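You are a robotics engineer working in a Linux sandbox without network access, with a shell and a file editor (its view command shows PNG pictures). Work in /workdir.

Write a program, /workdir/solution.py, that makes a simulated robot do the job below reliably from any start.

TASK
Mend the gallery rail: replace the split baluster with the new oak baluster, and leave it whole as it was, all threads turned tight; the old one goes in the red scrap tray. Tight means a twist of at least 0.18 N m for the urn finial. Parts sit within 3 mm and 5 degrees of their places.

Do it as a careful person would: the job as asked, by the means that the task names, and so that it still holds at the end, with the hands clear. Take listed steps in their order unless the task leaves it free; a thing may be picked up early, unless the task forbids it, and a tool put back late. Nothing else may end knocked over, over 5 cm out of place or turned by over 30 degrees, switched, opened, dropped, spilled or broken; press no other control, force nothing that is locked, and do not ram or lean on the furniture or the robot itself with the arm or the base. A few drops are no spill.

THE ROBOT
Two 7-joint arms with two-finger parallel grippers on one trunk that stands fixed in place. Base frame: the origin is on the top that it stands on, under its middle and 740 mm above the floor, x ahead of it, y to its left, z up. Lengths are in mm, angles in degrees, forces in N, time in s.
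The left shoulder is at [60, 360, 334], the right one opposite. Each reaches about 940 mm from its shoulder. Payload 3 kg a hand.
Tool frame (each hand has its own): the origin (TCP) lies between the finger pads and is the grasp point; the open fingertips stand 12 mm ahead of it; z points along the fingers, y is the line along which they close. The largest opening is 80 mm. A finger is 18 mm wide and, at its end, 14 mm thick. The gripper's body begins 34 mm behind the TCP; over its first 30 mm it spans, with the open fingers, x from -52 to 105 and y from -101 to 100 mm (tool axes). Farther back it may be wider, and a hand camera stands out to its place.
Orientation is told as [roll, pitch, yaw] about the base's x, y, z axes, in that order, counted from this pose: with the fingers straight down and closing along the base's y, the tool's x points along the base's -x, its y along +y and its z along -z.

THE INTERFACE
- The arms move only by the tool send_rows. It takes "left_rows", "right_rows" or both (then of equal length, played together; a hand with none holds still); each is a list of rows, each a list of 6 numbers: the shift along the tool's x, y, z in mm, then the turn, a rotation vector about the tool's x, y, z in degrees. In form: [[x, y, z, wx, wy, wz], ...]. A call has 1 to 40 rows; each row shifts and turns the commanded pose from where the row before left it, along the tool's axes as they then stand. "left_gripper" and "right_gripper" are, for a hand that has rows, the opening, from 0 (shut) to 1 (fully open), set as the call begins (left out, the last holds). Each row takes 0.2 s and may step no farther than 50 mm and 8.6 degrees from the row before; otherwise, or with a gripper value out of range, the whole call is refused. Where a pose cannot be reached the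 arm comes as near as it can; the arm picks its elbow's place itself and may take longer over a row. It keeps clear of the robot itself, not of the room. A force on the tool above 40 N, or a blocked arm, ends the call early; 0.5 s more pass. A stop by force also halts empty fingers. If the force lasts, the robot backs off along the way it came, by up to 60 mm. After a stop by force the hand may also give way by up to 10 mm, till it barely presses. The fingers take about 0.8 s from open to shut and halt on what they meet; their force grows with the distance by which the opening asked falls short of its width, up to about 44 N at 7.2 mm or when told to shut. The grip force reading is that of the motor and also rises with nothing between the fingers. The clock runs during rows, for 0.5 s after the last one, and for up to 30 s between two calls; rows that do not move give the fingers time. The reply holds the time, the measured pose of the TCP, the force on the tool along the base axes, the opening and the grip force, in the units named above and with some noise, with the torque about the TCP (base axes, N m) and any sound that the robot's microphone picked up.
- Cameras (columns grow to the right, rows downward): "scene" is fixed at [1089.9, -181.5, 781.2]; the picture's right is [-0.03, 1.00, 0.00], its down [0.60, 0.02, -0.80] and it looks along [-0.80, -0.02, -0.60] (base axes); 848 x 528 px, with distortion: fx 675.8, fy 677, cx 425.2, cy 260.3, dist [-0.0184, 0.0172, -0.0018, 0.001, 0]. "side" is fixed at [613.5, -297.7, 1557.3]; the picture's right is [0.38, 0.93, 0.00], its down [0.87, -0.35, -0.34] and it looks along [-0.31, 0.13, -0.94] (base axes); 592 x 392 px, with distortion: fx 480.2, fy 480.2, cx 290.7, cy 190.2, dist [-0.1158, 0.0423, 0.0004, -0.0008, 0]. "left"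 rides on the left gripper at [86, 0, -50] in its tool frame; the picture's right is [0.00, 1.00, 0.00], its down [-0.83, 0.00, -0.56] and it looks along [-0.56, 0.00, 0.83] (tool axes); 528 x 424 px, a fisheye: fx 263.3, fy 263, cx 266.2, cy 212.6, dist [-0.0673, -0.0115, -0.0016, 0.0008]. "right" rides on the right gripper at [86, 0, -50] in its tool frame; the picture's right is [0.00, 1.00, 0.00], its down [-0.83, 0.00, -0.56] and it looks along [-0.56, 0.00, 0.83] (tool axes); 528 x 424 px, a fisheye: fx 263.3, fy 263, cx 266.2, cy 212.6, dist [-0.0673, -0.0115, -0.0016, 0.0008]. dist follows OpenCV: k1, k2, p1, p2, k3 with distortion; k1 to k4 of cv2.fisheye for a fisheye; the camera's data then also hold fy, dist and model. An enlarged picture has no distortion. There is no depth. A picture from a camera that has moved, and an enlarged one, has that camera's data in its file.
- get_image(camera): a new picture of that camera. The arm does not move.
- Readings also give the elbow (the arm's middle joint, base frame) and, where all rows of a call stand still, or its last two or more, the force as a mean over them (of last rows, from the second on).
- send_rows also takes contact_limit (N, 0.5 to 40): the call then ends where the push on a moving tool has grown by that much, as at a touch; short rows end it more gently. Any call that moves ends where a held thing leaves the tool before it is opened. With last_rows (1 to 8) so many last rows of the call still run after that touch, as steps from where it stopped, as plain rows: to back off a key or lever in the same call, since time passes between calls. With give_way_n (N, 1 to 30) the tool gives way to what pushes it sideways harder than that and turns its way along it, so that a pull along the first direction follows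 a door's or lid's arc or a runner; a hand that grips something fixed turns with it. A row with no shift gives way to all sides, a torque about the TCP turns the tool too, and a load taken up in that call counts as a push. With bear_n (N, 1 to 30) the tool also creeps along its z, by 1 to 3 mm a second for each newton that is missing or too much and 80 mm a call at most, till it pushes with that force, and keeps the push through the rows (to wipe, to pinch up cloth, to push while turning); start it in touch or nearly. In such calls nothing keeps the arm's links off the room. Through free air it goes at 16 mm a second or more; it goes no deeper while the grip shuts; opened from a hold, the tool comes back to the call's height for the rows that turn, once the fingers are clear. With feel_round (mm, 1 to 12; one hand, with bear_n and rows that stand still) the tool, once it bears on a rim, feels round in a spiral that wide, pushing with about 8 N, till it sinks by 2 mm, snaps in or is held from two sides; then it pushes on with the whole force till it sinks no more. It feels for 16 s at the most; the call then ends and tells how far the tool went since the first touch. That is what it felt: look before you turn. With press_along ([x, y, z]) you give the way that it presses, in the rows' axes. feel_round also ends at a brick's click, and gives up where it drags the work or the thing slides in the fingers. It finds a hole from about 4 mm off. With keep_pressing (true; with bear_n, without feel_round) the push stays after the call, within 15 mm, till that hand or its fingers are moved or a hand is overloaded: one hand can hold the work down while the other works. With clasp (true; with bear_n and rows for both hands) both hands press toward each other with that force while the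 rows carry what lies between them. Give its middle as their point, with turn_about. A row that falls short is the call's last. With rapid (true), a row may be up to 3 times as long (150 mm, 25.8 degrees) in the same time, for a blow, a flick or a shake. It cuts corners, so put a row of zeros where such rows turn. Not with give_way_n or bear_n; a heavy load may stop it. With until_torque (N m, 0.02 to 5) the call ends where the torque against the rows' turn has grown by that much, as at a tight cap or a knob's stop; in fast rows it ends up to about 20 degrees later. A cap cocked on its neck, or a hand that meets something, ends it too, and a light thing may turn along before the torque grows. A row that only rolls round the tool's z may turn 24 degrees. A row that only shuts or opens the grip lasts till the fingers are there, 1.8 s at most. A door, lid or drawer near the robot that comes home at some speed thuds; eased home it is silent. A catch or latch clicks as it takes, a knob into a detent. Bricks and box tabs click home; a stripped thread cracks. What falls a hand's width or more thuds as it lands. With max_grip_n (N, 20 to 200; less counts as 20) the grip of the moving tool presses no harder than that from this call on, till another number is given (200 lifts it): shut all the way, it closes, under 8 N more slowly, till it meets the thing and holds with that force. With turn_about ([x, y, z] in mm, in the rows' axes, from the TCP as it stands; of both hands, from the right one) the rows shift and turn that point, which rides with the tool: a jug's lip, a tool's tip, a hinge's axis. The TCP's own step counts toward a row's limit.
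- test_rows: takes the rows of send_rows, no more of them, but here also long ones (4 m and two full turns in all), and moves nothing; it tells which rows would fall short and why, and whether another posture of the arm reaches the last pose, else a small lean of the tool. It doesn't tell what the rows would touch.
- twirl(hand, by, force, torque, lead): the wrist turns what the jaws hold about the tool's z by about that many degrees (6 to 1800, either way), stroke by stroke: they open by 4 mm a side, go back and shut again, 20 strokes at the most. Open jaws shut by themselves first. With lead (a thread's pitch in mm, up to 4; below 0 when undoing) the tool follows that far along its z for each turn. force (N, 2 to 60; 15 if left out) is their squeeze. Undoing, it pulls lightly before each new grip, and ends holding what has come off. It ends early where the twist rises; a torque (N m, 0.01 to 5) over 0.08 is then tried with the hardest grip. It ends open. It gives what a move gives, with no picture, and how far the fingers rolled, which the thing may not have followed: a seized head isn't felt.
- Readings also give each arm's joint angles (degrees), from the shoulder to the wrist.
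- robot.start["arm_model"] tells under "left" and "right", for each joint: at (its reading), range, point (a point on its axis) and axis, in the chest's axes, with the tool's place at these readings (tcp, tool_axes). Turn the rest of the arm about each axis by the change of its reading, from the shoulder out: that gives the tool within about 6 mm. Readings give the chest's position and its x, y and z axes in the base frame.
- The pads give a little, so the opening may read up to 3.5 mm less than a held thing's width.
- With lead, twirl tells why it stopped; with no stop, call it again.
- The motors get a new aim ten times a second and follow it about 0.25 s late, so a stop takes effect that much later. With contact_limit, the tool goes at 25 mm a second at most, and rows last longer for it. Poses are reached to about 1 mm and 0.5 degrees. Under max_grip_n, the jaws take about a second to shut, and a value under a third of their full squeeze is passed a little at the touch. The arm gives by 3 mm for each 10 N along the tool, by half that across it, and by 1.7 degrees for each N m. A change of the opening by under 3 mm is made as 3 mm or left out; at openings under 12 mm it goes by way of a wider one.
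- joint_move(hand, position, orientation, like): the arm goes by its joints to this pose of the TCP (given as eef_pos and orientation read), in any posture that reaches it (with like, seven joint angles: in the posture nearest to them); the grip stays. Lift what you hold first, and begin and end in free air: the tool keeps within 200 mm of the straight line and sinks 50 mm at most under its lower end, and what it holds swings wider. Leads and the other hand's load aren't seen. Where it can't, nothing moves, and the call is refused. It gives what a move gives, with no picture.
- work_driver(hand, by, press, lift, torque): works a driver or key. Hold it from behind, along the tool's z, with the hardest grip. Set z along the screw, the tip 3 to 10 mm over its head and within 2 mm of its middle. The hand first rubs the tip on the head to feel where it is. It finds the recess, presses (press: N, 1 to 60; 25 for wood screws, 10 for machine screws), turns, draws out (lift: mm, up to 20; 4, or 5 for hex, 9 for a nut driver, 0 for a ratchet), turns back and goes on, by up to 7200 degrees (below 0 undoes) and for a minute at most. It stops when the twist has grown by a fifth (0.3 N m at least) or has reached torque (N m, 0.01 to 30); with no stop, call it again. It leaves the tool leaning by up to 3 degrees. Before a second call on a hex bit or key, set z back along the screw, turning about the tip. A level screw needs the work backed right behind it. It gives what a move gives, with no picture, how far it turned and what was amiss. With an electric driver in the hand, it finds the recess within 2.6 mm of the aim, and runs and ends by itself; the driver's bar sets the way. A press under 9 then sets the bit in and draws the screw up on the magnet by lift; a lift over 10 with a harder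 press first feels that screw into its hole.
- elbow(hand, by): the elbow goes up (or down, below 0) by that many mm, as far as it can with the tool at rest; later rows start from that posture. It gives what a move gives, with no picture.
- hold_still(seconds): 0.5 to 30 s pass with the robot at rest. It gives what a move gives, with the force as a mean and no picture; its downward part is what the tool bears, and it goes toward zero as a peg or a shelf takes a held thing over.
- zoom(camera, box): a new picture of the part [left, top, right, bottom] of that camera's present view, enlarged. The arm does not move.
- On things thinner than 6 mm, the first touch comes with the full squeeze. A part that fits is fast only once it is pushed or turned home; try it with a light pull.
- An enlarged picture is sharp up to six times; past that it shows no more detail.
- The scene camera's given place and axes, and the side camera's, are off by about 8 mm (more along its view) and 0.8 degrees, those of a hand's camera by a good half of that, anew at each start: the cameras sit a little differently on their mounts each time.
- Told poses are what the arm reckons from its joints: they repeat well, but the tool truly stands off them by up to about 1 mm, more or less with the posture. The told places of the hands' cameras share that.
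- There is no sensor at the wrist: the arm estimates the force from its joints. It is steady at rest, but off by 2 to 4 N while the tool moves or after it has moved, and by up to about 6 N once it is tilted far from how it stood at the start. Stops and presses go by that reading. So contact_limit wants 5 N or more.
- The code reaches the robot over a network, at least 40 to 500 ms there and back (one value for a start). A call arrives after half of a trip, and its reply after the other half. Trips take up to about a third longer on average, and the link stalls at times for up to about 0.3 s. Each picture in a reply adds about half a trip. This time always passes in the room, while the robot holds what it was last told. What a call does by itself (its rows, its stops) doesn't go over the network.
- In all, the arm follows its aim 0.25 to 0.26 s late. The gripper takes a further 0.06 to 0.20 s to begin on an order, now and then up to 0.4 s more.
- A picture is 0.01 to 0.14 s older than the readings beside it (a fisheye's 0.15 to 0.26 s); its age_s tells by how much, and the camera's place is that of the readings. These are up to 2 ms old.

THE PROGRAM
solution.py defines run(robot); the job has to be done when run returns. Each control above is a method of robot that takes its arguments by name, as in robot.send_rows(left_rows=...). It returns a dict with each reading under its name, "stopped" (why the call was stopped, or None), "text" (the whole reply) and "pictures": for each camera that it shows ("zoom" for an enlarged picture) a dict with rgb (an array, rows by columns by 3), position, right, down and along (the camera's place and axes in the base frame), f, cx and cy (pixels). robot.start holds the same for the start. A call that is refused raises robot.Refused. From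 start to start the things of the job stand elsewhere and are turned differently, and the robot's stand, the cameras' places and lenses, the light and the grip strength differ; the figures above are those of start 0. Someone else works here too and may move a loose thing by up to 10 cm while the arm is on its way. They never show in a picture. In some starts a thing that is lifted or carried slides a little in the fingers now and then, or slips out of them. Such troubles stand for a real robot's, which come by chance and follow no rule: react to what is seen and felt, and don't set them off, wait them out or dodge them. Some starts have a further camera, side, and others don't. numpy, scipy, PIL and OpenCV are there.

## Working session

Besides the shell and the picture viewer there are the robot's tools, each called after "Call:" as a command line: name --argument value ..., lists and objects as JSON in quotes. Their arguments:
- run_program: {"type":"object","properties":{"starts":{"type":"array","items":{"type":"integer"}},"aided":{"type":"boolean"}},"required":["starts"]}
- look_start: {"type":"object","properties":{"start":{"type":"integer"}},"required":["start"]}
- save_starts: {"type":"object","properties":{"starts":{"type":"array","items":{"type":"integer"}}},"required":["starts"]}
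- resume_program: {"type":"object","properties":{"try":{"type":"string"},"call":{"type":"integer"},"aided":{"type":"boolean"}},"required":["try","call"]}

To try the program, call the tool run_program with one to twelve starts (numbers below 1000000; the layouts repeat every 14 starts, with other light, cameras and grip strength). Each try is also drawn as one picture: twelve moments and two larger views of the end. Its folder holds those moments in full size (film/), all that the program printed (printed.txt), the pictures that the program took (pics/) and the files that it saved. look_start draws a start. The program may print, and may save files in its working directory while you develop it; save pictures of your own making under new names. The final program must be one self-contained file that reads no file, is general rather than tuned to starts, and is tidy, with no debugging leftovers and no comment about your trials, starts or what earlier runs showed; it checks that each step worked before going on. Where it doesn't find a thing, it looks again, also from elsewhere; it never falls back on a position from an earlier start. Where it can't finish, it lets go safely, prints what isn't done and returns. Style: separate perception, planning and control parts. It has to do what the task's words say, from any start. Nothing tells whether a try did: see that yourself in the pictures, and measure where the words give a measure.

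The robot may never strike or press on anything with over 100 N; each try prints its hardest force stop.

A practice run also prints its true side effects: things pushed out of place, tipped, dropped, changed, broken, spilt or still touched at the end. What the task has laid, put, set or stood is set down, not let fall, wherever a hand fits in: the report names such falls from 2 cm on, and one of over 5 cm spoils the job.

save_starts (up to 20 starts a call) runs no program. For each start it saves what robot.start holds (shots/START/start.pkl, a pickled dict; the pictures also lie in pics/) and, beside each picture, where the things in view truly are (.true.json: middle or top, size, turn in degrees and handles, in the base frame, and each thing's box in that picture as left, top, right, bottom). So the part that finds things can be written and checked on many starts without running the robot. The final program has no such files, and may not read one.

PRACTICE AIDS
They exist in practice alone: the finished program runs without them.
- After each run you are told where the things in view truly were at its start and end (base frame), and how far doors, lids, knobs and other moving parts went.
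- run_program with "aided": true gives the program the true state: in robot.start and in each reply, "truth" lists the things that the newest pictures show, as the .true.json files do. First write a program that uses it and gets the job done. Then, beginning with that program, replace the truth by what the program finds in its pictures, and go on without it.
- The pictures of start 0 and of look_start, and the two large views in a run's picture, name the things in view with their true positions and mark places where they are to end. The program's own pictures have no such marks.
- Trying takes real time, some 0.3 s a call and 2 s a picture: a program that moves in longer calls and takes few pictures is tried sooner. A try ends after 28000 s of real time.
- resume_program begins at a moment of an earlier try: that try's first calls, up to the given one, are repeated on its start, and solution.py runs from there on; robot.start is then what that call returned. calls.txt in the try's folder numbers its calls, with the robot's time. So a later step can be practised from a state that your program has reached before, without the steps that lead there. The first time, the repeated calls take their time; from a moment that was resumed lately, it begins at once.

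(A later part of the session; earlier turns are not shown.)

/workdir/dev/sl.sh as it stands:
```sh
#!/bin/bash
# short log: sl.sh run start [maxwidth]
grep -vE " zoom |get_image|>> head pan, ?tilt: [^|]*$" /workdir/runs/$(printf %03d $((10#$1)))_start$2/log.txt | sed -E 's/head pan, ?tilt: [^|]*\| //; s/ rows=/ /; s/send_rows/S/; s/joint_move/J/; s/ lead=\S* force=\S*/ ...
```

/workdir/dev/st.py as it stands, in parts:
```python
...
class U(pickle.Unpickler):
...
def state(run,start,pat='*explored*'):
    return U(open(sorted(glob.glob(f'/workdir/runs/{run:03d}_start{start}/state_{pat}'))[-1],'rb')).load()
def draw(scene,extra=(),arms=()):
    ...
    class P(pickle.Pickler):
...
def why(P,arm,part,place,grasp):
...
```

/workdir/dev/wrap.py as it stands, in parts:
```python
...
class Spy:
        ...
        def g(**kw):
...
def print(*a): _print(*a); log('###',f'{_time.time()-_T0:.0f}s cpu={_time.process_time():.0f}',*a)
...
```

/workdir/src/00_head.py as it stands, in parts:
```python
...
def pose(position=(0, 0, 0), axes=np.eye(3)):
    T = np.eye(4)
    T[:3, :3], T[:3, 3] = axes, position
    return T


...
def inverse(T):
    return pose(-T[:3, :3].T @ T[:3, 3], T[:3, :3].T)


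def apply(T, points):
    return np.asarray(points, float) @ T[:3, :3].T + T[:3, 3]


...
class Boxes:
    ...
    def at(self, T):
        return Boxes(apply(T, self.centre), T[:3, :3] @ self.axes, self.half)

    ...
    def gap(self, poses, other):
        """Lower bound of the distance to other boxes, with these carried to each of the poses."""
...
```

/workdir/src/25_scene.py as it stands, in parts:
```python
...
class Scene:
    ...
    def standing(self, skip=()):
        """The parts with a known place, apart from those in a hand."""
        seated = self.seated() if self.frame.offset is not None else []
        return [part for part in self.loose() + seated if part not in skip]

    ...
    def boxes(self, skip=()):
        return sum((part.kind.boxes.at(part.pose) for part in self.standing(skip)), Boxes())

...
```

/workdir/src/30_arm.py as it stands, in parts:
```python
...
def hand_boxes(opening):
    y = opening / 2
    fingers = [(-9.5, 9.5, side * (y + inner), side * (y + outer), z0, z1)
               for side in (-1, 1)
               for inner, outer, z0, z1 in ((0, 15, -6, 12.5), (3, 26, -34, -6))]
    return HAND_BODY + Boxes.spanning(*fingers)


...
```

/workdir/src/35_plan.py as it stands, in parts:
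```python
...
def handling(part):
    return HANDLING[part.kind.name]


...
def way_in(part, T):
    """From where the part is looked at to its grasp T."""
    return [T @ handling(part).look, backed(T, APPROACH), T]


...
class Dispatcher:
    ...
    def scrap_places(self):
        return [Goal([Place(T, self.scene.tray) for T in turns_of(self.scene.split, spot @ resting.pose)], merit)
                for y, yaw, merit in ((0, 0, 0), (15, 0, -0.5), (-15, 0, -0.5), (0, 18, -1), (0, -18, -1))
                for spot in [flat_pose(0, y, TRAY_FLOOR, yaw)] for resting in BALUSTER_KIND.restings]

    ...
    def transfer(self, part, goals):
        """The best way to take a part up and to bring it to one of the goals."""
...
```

```bash
cd /workdir; ls runs/026_start27 | grep -v "^fit" | head -30; tail -5 runs/026_start27/printed.txt; tail -3 runs/026_start27/calls.txt; dev/sl.sh 26 27 250 | grep -B8 -A30 "left the tool" | head -70
```

```text
calls.txt
film
film.png
log.txt
pics
printed.txt
solution.py
state_0060_explored.pkl
state_0171_take-off-the-finial.pkl
state_0240_take-off-the-top-rail.pkl
state_0309_take-off-the-sub-rail.pkl
state_0346_scrap-the-split-baluster.pkl
state_0378_find-the-split-baluster.pkl
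state_0399_fit-the-new-baluster.pkl
state_0403_fit-the-new-baluster.pkl
Step: fit the new baluster
Setback: no way to move the new baluster
Step: fit the new baluster
Setback: no way to move the new baluster
Not done. Still to do, first of all: fit the new baluster
401 703.2 s joint_move
402 705.3 s joint_move
403 706.6 s joint_move
#371 705s S l 1:[0,0,0,0,0,0] p=[244.3,-105.5,209] o=[0,-55.4,133.6] F=[-1.3,0.5,-2.3] M=[0.12,0.2,-0.27] w=21.1/43.1
 TRUTH splitbal[239,-100,153]/43/0
 fit91 sight d=[-0.19 -0.52 0.54 -0.05 0.51 0.36] at=[ 239.57 -100.8 81.62] yaw=43.44 m=0.59 n=439
 fit92 sight d=[ 0.1 0.25 -0.36 0.17 -0.27 0.04] at=[ 239.35 -100.67 81.79] yaw=43.27 m=0.65 n=558
 HELD split baluster change [-0.1 -0.27 0. 0.12 0.24 0.4 ] vs nominal [-0.38 -0.27 -0.09 0.12 0.3 0.4 ] at [ 239.35 -100.67 81.79]
#375 713s J l p=[343.7,-65.3,171.8] o=[-39.1,-13.5,-145.2] F=[-1,-0.2,-2.2] M=[0.06,-0.02,-0.28] w=21.1/43.1 q=[56,30,-4,100,10,90,-102] dq=2
#376 714s J l p=[422.4,-23.4,132] o=[-32.3,19.8,-103.2] F=[-2,-0.4,-1.5] M=[0.02,-0.16,-0.21] w=21.1/43.2 q=[48,34,-3,99,4,85,-54] dq=2
#377 717s J l p=[491.9,27.9,96.2] o=[-1,34.4,-46.6] F=[-0.5,0.9,-1.1] M=[0.02,-0.08,-0.09] w=0.0/33.5 q=[43,38,-5,97,-1,79,-8] dq=1
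 >> heard: thud | stopped (left hand): the held thing left the tool
 TROUBLE the left arm was stopped: stopped (left hand): the held thing left the tool
### 717s cpu=119 Setback: the left arm was stopped: stopped (left hand): the held thing left the tool
#378 717s S l 1:[0,0,0,0,0,0] gripper=0.3875 p=[491.8,27.9,96.1] o=[-1,34.4,-46.6] F=[-0.4,0.9,-1] M=[0,-0.09,-0.07] w=30.9/0.1
=== SAVED 378 find-the-split-baluster
### 717s cpu=119 Step: find the split baluster
#379 720s J l p=[490.3,24.7,122.4] o=[-4.1,31.9,-51] F=[-0.1,0.6,-1.2] M=[0.24,-0.04,-0.2] w=30.9/0.1 q=[42,34,-4,100,0,78,-11] dq=0
#380 721s J l p=[544.6,-10.4,272] o=[-16.1,-0.1,-133.3] F=[-1.5,0.9,-1.1] M=[-0.06,-0.13,-0.14] w=30.9/0.1 q=[39,24,-2,93,-1,80,-95] dq=3
#381 722s J l p=[566.7,-16.6,439.1] o=[-0.1,0,143.2] F=[-1.2,0.8,-0.7] M=[-0.13,-0.22,-0.18] w=30.9/0.0 q=[37,13,0,86,0,81,-180] dq=5
#382 722s S l 1:[0,0,0,0,0,0] p=[566.8,-16.4,439.2] o=[-0.1,0,143.3] F=[-1.2,0.7,-0.6] M=[-0.13,-0.23,-0.18] w=30.9/0.0
 TRUTH splitbal[442,62,28]/-140/77
#384 724s J l p=[696.5,130.2,439.5] o=[0,-0.2,160.1] F=[0,0.8,-0.6] M=[-0.22,-0.02,-0.09] w=30.9/0.0 q=[19,23,1,71,-1,86,-180] dq=2
#385 724s S l 1:[0,0,0,0,0,0] p=[696.5,130,439.4] o=[-0.2,-0.2,160] F=[0.1,0.7,-0.7] M=[-0.21,0,-0.08] w=30.9/0.0
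#387 725s J l p=[583.8,101.5,456.5] o=[0.1,0.1,153.7] F=[-0.2,1.5,-0.6] M=[-0.19,-0.09,-0.04] w=30.9/0.0 q=[21,4,5,95,0,81,-180] dq=3
#388 725s J l p=[462.4,101,439.6] o=[0,0.4,147.4] F=[0.5,0.7,-0.3] M=[-0.06,0,0.01] w=30.9/0.1 q=[30,-15,3,119,1,75,-180] dq=0
#389 726s S l 1:[0,0,0,0,0,0] p=[462.3,101.1,439.4] o=[0.1,0.2,147.4] F=[0.4,0.8,-0.3] M=[-0.09,-0.01,0.03] w=30.9/0.0
#391 727s J l p=[538.9,-58.3,478.3] o=[-0.5,0.1,138.3] F=[-0.7,1.8,0.1] M=[-0.29,0.02,-0.05] w=30.9/0.0 q=[34,15,8,78,-3,88,-179] dq=4
#392 727s J l p=[547.1,-188.4,439.7] o=[-0.2,0.1,131.8] F=[-0.2,1.4,-0.2] M=[-0.18,0,-0.05] w=30.9/0.1 q=[45,44,7,37,-5,99,-178] dq=2
#393 728s S l 1:[0,0,0,0,0,0] p=[547.2,-188.2,439.5] o=[-0.1,0.1,131.8] F=[-0.1,1.4,0] M=[-0.18,0.01,-0.05] w=30.9/0.1
 fit93 recognise d=[ 1.69 7.76 -0. -0. 0. -3.91] at=[424.37 7.05 11. ] yaw=-112.65 m=0.32 n=411
 fit94 recognise d=[-5.92 5.63 0. -0. -0. -3.12] at=[522.17 99.47 11. ] yaw=20.27 m=0.35 n=412
 fit95 recognise d=[-6.2 -2.06 0. 0. -0. -0.11] at=[484.05 5.36 11. ] yaw=168.57 m=0.43 n=414
 fit96 recognise d=[-2.27 -1.34 0. 0. -0. 0.05] at=[393.7 119.94 11. ] yaw=175.39 m=0.45 n=398
 fit97 recognise d=[ 0.81 5.93 -0. 0. 0. -5.53] at=[313.28 274.88 11. ] yaw=179.16 m=0.33 n=190
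 fit98 recognise d=[ 2.39 6.13 -0. -0. 0. 9.73] at=[418.79 370.41 11. ] yaw=-127.71 m=0.35 n=178
 fit99 recognise d=[-6.21 6.74 -0. -0. 0. -0.39] at=[121.22 105.91 11. ] yaw=-115.73 m=0.32 n=156
 fit100 recognise d=[-4.28 7.08 -0. 0. -0. 0.13] at=[231.45 198.44 11. ] yaw=56.51 m=0.35 n=162
#395 732s J l p=[562.9,-137.5,377.7] o=[-0.2,0.3,158.9] F=[-0.6,0.6,0.6] M=[-0.15,-0.1,0.08] w=30.9/0.0 q=[42,29,4,71,-2,80,-155] dq=2
#396 732s J l p=[538.9,-42.2,299.3] o=[0,0.2,-172.5] F=[-1.2,0.4,-0.4] M=[-0.09,-0.23,-0.03] w=30.9/0.1 q=[40,15,0,104,0,61,-132] dq=5
#397 732s J l p=[466.3,81.6,214.7] o=[0.1,-0.1,-142] F=[0.5,1.9,-0.7] M=[-0.24,0.01,0] w=30.9/0.1 q=[33,0,1,137,0,42,-108] dq=3
#398 733s S l 1:[0,0,0,0,0,0] p=[466.2,81.3,214.6] o=[-0.1,0.1,-142] F=[-0.1,0.5,-0.8] M=[-0.11,-0.02,-0.04] w=30.9/0.0
 fit101 <genexpr> d=[-0.97 6.46 -0.01 -0. -0. -4. ] at=[475.53 -2.29 10.99] yaw=96.19 m=0.33 n=535
 fit102 <genexpr> d=[-2.53 5.72 0. -0.01 0. -4.05] at=[394.99 117.59 11.01] yaw=46.94 m=0.39 n=539
```

```bash
cd /workdir; cat dev/t34.py; cat dev/dry.py; cat dev/lib.py; dev/sl.sh 26 23 200 | grep -A60 "Step: take off the finial" | sed -n 30,60p
```

```text
from st import *
for n in (11,8):
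    job=state(25,n,'*fit-the-finial*'); sc,d,P=job.scene,job.dispatcher,job.body.planner
    part=[f for f in sc.finials if f.base is None][0]; print(n,part.pose[:3,3],part.tight,sc.frame.pose[:3,3],part.seat[:3,3])
    for arm in P.arms.values():
        print(arm.name,len(arm.refused))
        for g in handling(part).grasps[::3]:
            print('  pick',why(P,arm,part,part,g)[:70],'| drop',why(P,arm,part,Place(part.seat,sc.frame),g)[:70], d.access(arm,part,Place(part.seat,sc.frame),g) is not None)
from st import *
def dry(job,tag):
    sc,d,P=job.scene,job.dispatcher,job.body.planner; extra=[]
    for a in P.arms.values(): a.q=P.rest_posture(a)
    def move(part,goals):
        t0=time.process_time()
        try: t=d.transfer(part,goals)
        except Trouble: out.append('RELAY'); t=d.transfer(part,d.stopovers(part,goals))
        arm=t.arm; o=P.other(arm); o.q=P.rest_posture(o)
        w=P.route(arm,arm.q,t.pick.postures[0],opening_for(part,t.grasp))
        w2=P.route(arm,t.pick.postures[-1],t.drop.postures[-1],handling(part).width,part.kind.boxes.at(inverse(t.grasp)),[part])
        st=int(np.ptp((t.pick if part.base else t.drop).rolls)) if part.kind is FINIAL_KIND else ''
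        pl=t.drop.place
        if pl.base is sc.frame: part.put(pl.offset,sc.frame); part.tight=True
        else: part.put(pl.pose); extra.append(part.kind.boxes.at(part.pose))
        arm.q=t.drop.postures[1]
        out.append(f"{part.name[:5]}:{arm.name[0]} {t.pick.score:.1f}/{t.drop.score:.1f} w{len(w)},{len(w2)} {st} {time.process_time()-t0:.0f}s".replace('np.int64',''))
    job.move=move; job.inspected=True; out=[]; t0=time.process_time()
    while (s:=job.next_step()) and len(out)<20:
        try: s[1]()
        except Trouble as e: out.append(f'FAIL {s[0]}: {e}'); del job.move; dump(job,f'/tmp/fail{tag}.pkl'); break
    print(tag,f'cpu {time.process_time()-t0:.0f}',' | '.join(out),flush=True)
    cv2.imwrite(f'/workdir/dev/view/dry{tag}.png',draw(sc,extra)[...,::-1])
def layout(n):
    have={0:20,2:20,1:21,4:21,5:21,6:21,7:21,8:21,11:21}; have.update({int(k):int(v) for k,v in json.load(open('/workdir/dev/have.json')).items()})
    job=state(have[n],n)
    upgrade(job)
    job.scout.views=[]
    for a in job.body.planner.arms.values(): a.trails=deque(maxlen=8); a.refused=np.zeros((0,7))
    return job
if __name__=='__main__':
    for n in map(int,sys.argv[1:]): dry(layout(n),n)
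import glob,sys,json,pickle,time
import numpy as np, cv2
from PIL import Image
sys.path.insert(0,'/workdir/dev')
from mont import mont
from cam import load_pic, rect
np.set_printoptions(suppress=True,linewidth=200,precision=2)
exec(''.join(open(f).read() for f in sorted(glob.glob('/workdir/src/*.py'))))
def overlay(view,shape,others=Shape(),gamma=.7,scale=1,most=1500):
    im=(255*(view.rgb/255.)**gamma).astype('u1')
    if scale!=1: im=cv2.resize(im,None,fx=scale,fy=scale,interpolation=cv2.INTER_CUBIC)
    e=view.visible_edges(shape,others,most)
    for u,v in (view.project(e[:,0])[0]+.5)*scale-.5:
        cv2.circle(im,(int(round(u*16)),int(round(v*16))),8,(0,255,0),-1,cv2.LINE_AA,4)
    return im
def pic(run,n): return load_pic(glob.glob(f'/workdir/runs/{run:03d}_*/pics/{n:03d}_*.png')[0])
#92 215s S l 6:[0,0,-0.2,0,0,60] gripper=0.6 p=[2.6,-218.5,212.9] o=[0,-0.3,-99] F=[0.1,-2.1,0.3] M=[0.27,-0.06,0.03] w=48.1/0.1
#93 218s S l 5:[0,0,0,0,0,-60] gripper=0.0 p=[2,-218.8,213.2] o=[0,-0.2,-38.3] F=[-0.3,-0.8,3.7] M=[0.3,0.17,-0.01] w=34.4/27.7
#94 220s S l 6:[0,0,-0.2,0,0,60] gripper=0.6 p=[2.6,-218.9,212.7] o=[0,-0.1,-99] F=[-0.2,-1.8,0.6] M=[0.25,0.04,-0.15] w=48.3/0.2
#95 223s S l 5:[0,0,0,0,0,-60] gripper=0.0 p=[2.3,-218.8,213] o=[0,-0.1,-38.8] F=[0.1,-2.9,0.4] M=[0.22,-0.02,-0.04] w=33.9/28.0
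#96 225s S l 6:[0,0,-0.2,0,0,60] gripper=0.6 p=[2.5,-218.6,212.5] o=[0.1,-0.2,-98.9] F=[-0.2,-0.9,0.5] M=[0.05,-0.01,-0.07] w=47.9/0.1
#97 227s S l 5:[0,0,0,0,0,-60] gripper=0.0 p=[2.1,-218.7,212.7] o=[0.1,-0.2,-38.6] F=[-0.5,-0.8,1] M=[0.15,0.05,0] w=34.2/27.7
#98 228s S l 6:[0,0,-0.2,0,0,60] gripper=0.6 p=[2.3,-219.3,212.8] o=[0,0,-98.9] F=[-0.4,-1,0.1] M=[0.09,0.1,0.07] w=48.1/0.0
#99 231s S l 5:[0,0,0,0,0,-60] gripper=0.0 p=[2.6,-219.2,213] o=[0,0,-38.7] F=[-0.2,0.1,1.3] M=[0.11,0.04,-0.05] w=34.4/28.1
#100 232s S l 6:[0,0,-0.2,0,0,60] gripper=0.6 p=[2.3,-218.8,213.1] o=[0.1,-0.2,-99.2] F=[-0.3,-0.8,0.4] M=[0.11,0.05,-0.17] w=48.3/0.2
#101 235s S l 5:[0,0,0,0,0,-60] gripper=0.0 p=[2.2,-218.8,213.2] o=[0.1,-0.2,-38.8] F=[0.1,-3,0.6] M=[0.13,0.17,-0.06] w=33.9/27.8
#102 236s S l 6:[0,0,-0.2,0,0,60] gripper=0.6 p=[2.3,-219.1,213.6] o=[0.1,-0.2,-99] F=[-0.8,-1.6,0.5] M=[0.21,0.08,-0.03] w=47.9/0.0
#103 238s S l 5:[0,0,0,0,0,-60] gripper=0.0 p=[2.5,-219,213.8] o=[0.1,-0.2,-38.9] F=[-0.6,-1.4,-0.1] M=[0.15,-0.09,0.04] w=34.2/27.9
#104 240s S l 6:[0,0,-0.2,0,0,60] gripper=0.6 p=[2.6,-218.6,214] o=[0,0,-98.9] F=[0.3,-1.5,0.5] M=[0.15,0.14,-0.04] w=48.1/0.0
#105 243s S l 5:[0,0,0,0,0,-60] gripper=0.0 p=[2,-218.7,214.4] o=[0.1,0,-38.7] F=[1.3,-1.1,0.9] M=[0.26,0.03,0.16] w=34.4/28.1
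#106 245s S l 6:[0,0,-0.2,0,0,60] gripper=0.6 p=[2.3,-219.5,214] o=[0.2,-0.1,-99.1] F=[-0.4,-1.6,1.2] M=[0.23,-0.02,-0.04] w=48.3/0.0
#107 248s S l 5:[0,0,0,0,0,-60] gripper=0.0 p=[2.5,-219.3,214.2] o=[0.2,-0.1,-38.8] F=[0.2,0.1,1.3] M=[0.06,0.04,-0.01] w=33.9/28.0
#108 249s S l 6:[0,0,-0.2,0,0,60] gripper=0.6 p=[2.1,-219.1,214] o=[0,0.2,-98.7] F=[0.1,-1.2,-0.2] M=[0.16,0.16,-0.1] w=47.9/0.1
#109 252s S l 5:[0,0,0,0,0,-60] gripper=0.0 p=[2.3,-219.2,214.2] o=[0,0,-38.7] F=[0.6,-0.3,1.2] M=[0.01,0.04,0.01] w=34.2/27.6
#110 253s S l 6:[0,0,-0.2,0,0,60] gripper=0.6 p=[2.6,-218.7,214.6] o=[0.1,-0.1,-99] F=[-0.4,-2.7,0.5] M=[0.24,0.08,-0.04] w=48.1/0.0
#111 256s S l 5:[0,0,0,0,0,-60] gripper=0.0 p=[2,-218.8,214.8] o=[0.1,-0.1,-38.8] F=[1.1,-2.2,1.4] M=[0.26,0.17,0.04] w=34.4/28.2
#112 257s S l 6:[0,0,-0.2,0,0,60] gripper=0.6 p=[2.4,-219.1,215] o=[0.1,-0.3,-98.8] F=[0.5,-2.9,0.7] M=[0.28,0.23,-0.06] w=48.3/0.0
#113 259s S l 5:[0,0,0,0,0,-60] gripper=0.0 p=[2.1,-218.9,215.3] o=[0.1,-0.2,-38.3] F=[-0.8,1,3.7] M=[0.04,0.06,0.01] w=33.8/27.8
#114 261s S l 6:[0,0,-0.2,0,0,60] gripper=0.6 p=[2.7,-218.5,214.5] o=[0.2,-0.3,-98.8] F=[-0.2,-0.8,0.2] M=[0.2,0.09,0.09] w=47.9/0.1
#115 264s S l 5:[0,0,0,0,0,-60] gripper=0.0 p=[1.7,-218.8,214.5] o=[0,0.1,-38.8] F=[-3.5,-3.7,1.3] M=[0.34,0,0.06] w=34.2/28.1
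#116 265s S l 6:[0,0,-0.2,0,0,60] gripper=0.6 p=[2.1,-218.9,214.8] o=[0.1,-0.1,-99] F=[-0.6,-2.1,1] M=[0.36,0.16,0.01] w=48.1/0.0
#117 267s S l 5:[0,0,0,0,0,-60] gripper=0.0 p=[2.1,-219.1,215] o=[0.1,-0.1,-38.9] F=[-2,-1,1.3] M=[0.11,0,-0.05] w=34.4/28.1
#118 269s S l 6:[0,0,-0.2,0,0,60] gripper=0.6 p=[2.7,-218.2,214.8] o=[0.2,-0.2,-98.8] F=[0.1,-0.8,0.7] M=[0.12,0.05,-0.06] w=48.3/0.1
#119 271s S l 5:[0,0,0,0,0,-60] gripper=0.0 p=[1.8,-218.7,215.4] o=[0.1,-0.1,-38.9] F=[-0.7,0.5,1] M=[0.13,0.15,0.15] w=33.9/28.2
#120 273s S l 6:[0,0,-0.2,0,0,60] gripper=0.6 p=[2.5,-218.8,215.3] o=[0.2,-0.2,-98.9] F=[-0.7,-1.3,1.5] M=[0.06,-0.11,0.05] w=47.9/0.0
#121 276s S l 5:[0,0,0,0,0,-60] gripper=0.0 p=[2,-219,215.6] o=[0.2,-0.1,-38.8] F=[0.9,-1.4,0.4] M=[0.22,0.29,-0.04] w=34.2/28.2
#122 277s S l 6:[0,0,-0.2,0,0,60] gripper=0.6 p=[2,-219.1,215.8] o=[0.1,-0.2,-99.1] F=[-0.8,-1,-0.2] M=[0.21,0.06,-0.2] w=48.1/0.1
```

```bash
cd /workdir/dev; cat > t40.py <<'E'
from st import *
for n,pat in ((27,'0399*'),(18,'*fit-the-new*')):
    job=state(26,n,pat); sc,d,P=job.scene,job.dispatcher,job.body.planner
    s=sc.split; rel=inverse(sc.tray.pose)@s.pose
    print(n,'split mid',s.middle,'axis',s.pose[:3,2],'ends in tray',apply(rel,[Z*0,Z*142]), 'x axis',s.pose[:3,0],'new',sc.new.middle, sc.new.pose[:3,2])
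    t0=time.time()
    picks=d.picks(s,handling(s).grasps+handling(s).spare_grasps)
    print(' picks',[(a.name,np.round(g[:3,3]).tolist(),np.round((s.pose@g)[:3,2],2).tolist(),round(p.score,1)) for a,g,p in picks],time.time()-t0)
    try:
        t=d.transfer(s,d.scrap_places()); print(' transfer ok',t.arm.name,t.pick.score,t.drop.score)
    except Trouble as e: print(e)
    for arm in P.arms.values():
        print(arm.name,[why(P,arm,sc.new,sc.new,g)[:28] for g in handling(sc.new).grasps])
    cv2.imwrite(f'view/s{n}.png',draw(sc)[...,::-1])
E
OMP_NUM_THREADS=1 python3 t40.py; python3 -c "
import cv2,numpy as np
cv2.imwrite('view/a.png',np.hstack([cv2.imread('view/s27.png'),cv2.imread('view/s18.png')]))"; grep -n "fit1[01][0-9] " ../runs/026_start27/log.txt | cut -c1-200 | tail -9
```

```text
27 split mid [441.71  61.94  27.91] axis [ 0.63 -0.74  0.23] ends in tray [[  19.89    7.84   11.39]
 [-117.68   19.53   44.61]] x axis [ 0.14 -0.19 -0.97] new [372.17 -54.53  10.98] [ 0.99 -0.12  0.  ]
 picks [('left', [-7.0, 0.0, 128.0], [-0.24, 0.27, -0.93], np.float64(-0.9)), ('left', [-6.0, 0.0, 127.0], [-0.24, 0.27, -0.93], np.float64(-0.9)), ('left', [-6.0, 0.0, 24.0], [-0.24, 0.27, -0.93], np.float64(-1.0)), ('right', [-7.0, 0.0, 128.0], [-0.24, 0.27, -0.93], np.float64(-1.0)), ('left', [-6.0, 0.0, 128.0], [-0.32, 0.36, -0.88], np.float64(-1.0)), ('right', [-6.0, 0.0, 128.0], [-0.32, 0.36, -0.88], np.float64(-1.0)), ('right', [-6.0, 0.0, 127.0], [-0.24, 0.27, -0.93], np.float64(-1.1)), ('left', [-7.0, 0.0, 20.0], [0.14, -0.19, -0.97], np.float64(-1.1)), ('left', [-7.0, 0.0, 20.0], [0.14, -0.19, -0.97], np.float64(-1.1)), ('right', [-6.0, 0.0, 24.0], [-0.24, 0.27, -0.93], np.float64(-1.3)), ('right', [-7.0, 0.0, 20.0], [0.14, -0.19, -0.97], np.float64(-1.8)), ('right', [-7.0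, 0.0, 20.0], [0.14, -0.19, -0.97], np.float64(-1.8))] 2.6907405853271484
 transfer ok left -1.0337639012676343 -0.37227325218708174
left ['hand -24@2/5', 'low', 'low', 'low', 'hand -26@2/5', 'low', 'low', 'low']
right ['hand -24@2/5', 'low', 'low', 'low', 'hand -26@2/5', 'low', 'low', 'low']
18 split mid [426.5   41.94  28.61] axis [ 0.48 -0.85  0.24] ends in tray [[  15.02   19.88   11.59]
 [-117.78   56.71   45.81]] x axis [ 0.1  -0.22 -0.97] new [ 380.3  -103.33   10.99] [ 0.56 -0.83  0.  ]
 picks [('left', [-7.0, 0.0, 128.0], [-0.19, 0.31, -0.93], np.float64(-0.8)), ('left', [-6.0, 0.0, 127.0], [-0.19, 0.31, -0.93], np.float64(-0.9)), ('left', [-6.0, 0.0, 128.0], [-0.24, 0.4, -0.88], np.float64(-0.9)), ('right', [-6.0, 0.0, 128.0], [-0.24, 0.4, -0.88], np.float64(-0.9)), ('right', [-7.0, 0.0, 128.0], [-0.19, 0.31, -0.93], np.float64(-0.9)), ('right', [-6.0, 0.0, 127.0], [-0.19, 0.31, -0.93], np.float64(-1.0)), ('left', [-7.0, 0.0, 123.0], [0.1, -0.22, -0.97], np.float64(-1.0)), ('left', [-7.0, 0.0, 123.0], [0.1, -0.22, -0.97], np.float64(-1.1)), ('right', [-7.0, 0.0, 123.0], [0.1, -0.22, -0.97], np.float64(-1.1)), ('right', [-7.0, 0.0, 123.0], [0.1, -0.22, -0.97], np.float64(-1.3))] 2.2741923332214355
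 transfer ok left -0.9919936107175502 -0.3379588195783585
left ['n=43 room [124. 117.  80. 15', 'low', 'low', 'low', 'far', 'low', 'low', 'low']
right ['n=35 room [154. 117.  80. 15', 'low', 'low', 'low', 'n=39 room [136. 103.  69. 14', 'low', 'low', 'low']
851:   fit100 recognise d=[-4.28  7.08 -0.    0.   -0.    0.13] at=[231.45 198.44  11.  ] yaw=56.51 m=0.35 n=162 sd=[0.48 0.4  0.05 0.05 0.05 0.45]
861:   fit101 <genexpr> d=[-0.97  6.46 -0.01 -0.   -0.   -4.  ] at=[475.53  -2.29  10.99] yaw=96.19 m=0.33 n=535 sd=[0.06 0.08 0.05 0.05 0.05 0.08]
862:   fit102 <genexpr> d=[-2.53  5.72  0.   -0.01  0.   -4.05] at=[394.99 117.59  11.01] yaw=46.94 m=0.39 n=539 sd=[0.06 0.07 0.05 0.05 0.05 0.08]
863:   fit103 fit_resting d=[-2.73 -1.04  6.6   0.58 13.04  1.86] at=[485.93   8.59  43.34] yaw=-53.73 m=0.48 n=833 sd=[0.12 0.2  0.34 0.55 0.29 0.15]
864:   fit104 fit_resting d=[-6.47 -2.22  8.26  0.64 13.57  1.98] at=[397.27 114.75  11.44] yaw=-53.81 m=0.66 n=802 sd=[0.12 0.18 0.31 0.51 0.26 0.14]
865:   fit105 <genexpr> d=[ 0.01  0.08 -0.2  -0.14 -0.12 -0.02] at=[485.82   8.43  43.01] yaw=-53.14 m=0.46 n=577 sd=[0.07 0.18 0.3  0.34 0.24 0.15]
866:   fit106 <genexpr> d=[ 0.    0.05 -0.17 -0.13 -0.03  0.01] at=[397.21 114.72  11.3 ] yaw=-53.25 m=0.74 n=563 sd=[0.08 0.17 0.28 0.31 0.23 0.14]
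```

View /workdir/dev/view/a.png

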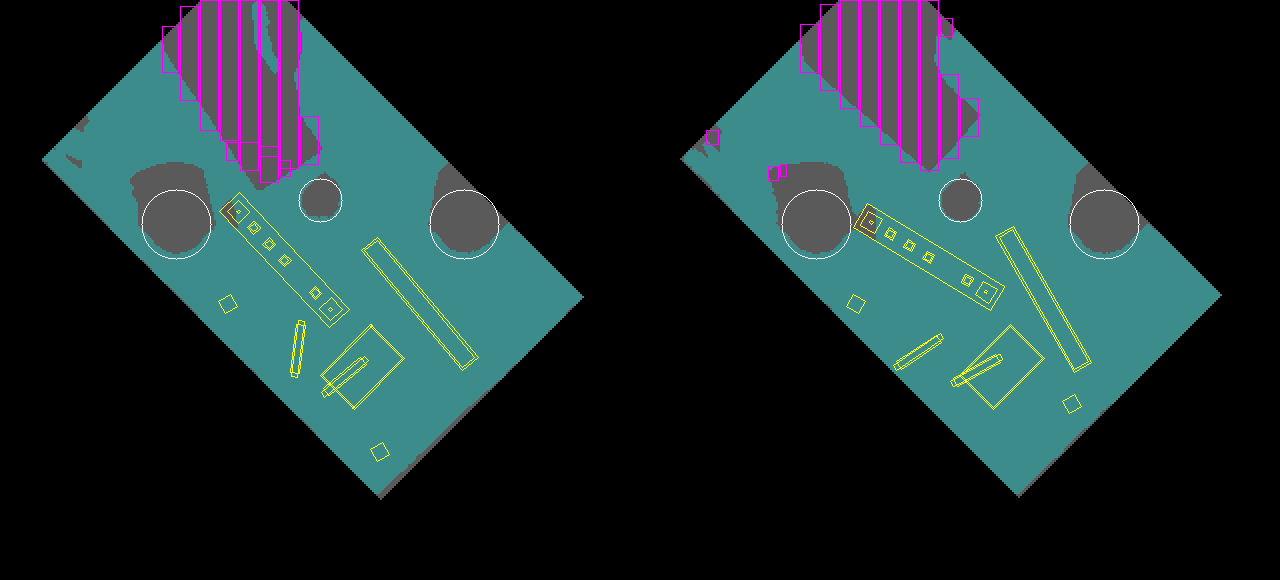

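```bash
cd /workdir/dev; cat > t41.py <<'E'
from st import *
job=state(26,27,'0399*'); sc,d,P=job.scene,job.dispatcher,job.body.planner
s=sc.new
for arm in P.arms.values():
    print(arm.name,[why(P,arm,s,s,g)[:28] for g in handling(s).spare_grasps if why(P,arm,s,s,g)!='low'])
g=handling(s).grasps[0]; T=s.pose@g
for o in sc.standing([s]):
    print(o.name, hand_boxes(31).gap(np.array(way_in(s,T)),o.kind.boxes.at(o.pose)).round())
E
OMP_NUM_THREADS=1 python3 t41.py; grep -n "PLAN" ../runs/026_start27/log.txt | cut -c1-150
```

```text
left ['hand -25@2/5', 'hand -1@2/5', 'hand -1@2/5', 'hand -6@0/5', 'hand 2@2/5', 'hand -10@1/5', 'hand -3@2/5', 'hand -60@2/5']
right ['hand -25@2/5', 'hand -1@2/5', 'hand -1@2/5', 'hand -6@0/5', 'hand 2@2/5', 'hand -10@1/5', 'hand -3@2/5', 'hand -60@2/5']
gallery base [126. 107.  87.]
split baluster [ 38.  21. -24.]
sub rail [296. 278. 259.]
top rail [291. 272. 253.]
finial [189. 169. 148.]
finial [109. 110. 130.]
scrap tray [47. 28.  3.]
baluster [277. 261. 248.]
baluster [225. 213. 207.]
baluster [184. 168. 151.]
baluster [135. 116.  96.]
152:   PLAN top rail right scores -0.9 1.4 to [260. 250.   9.] yaw 40 cpu 10
153:   PLAN finial left scores -0.3 5.5 to [ 260. -230.   28.] yaw 0 cpu 12
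383:   PLAN top rail right scores -0.9 1.4 to [260. 250.   9.] yaw 40 cpu 8
384:   PLAN finial left scores 1.1 5.9 to [630. 150.  28.] yaw 0 cpu 24
528:   PLAN top rail right scores -0.9 1.4 to [260. 250.   9.] yaw 40 cpu 12
667:   PLAN sub rail right scores -0.8 6.7 to [260. 250.  25.] yaw 40 cpu 11
747:   PLAN split baluster left scores -1.3 -1.0 to [416.81 106.2   14.93] yaw -45 cpu 3
```

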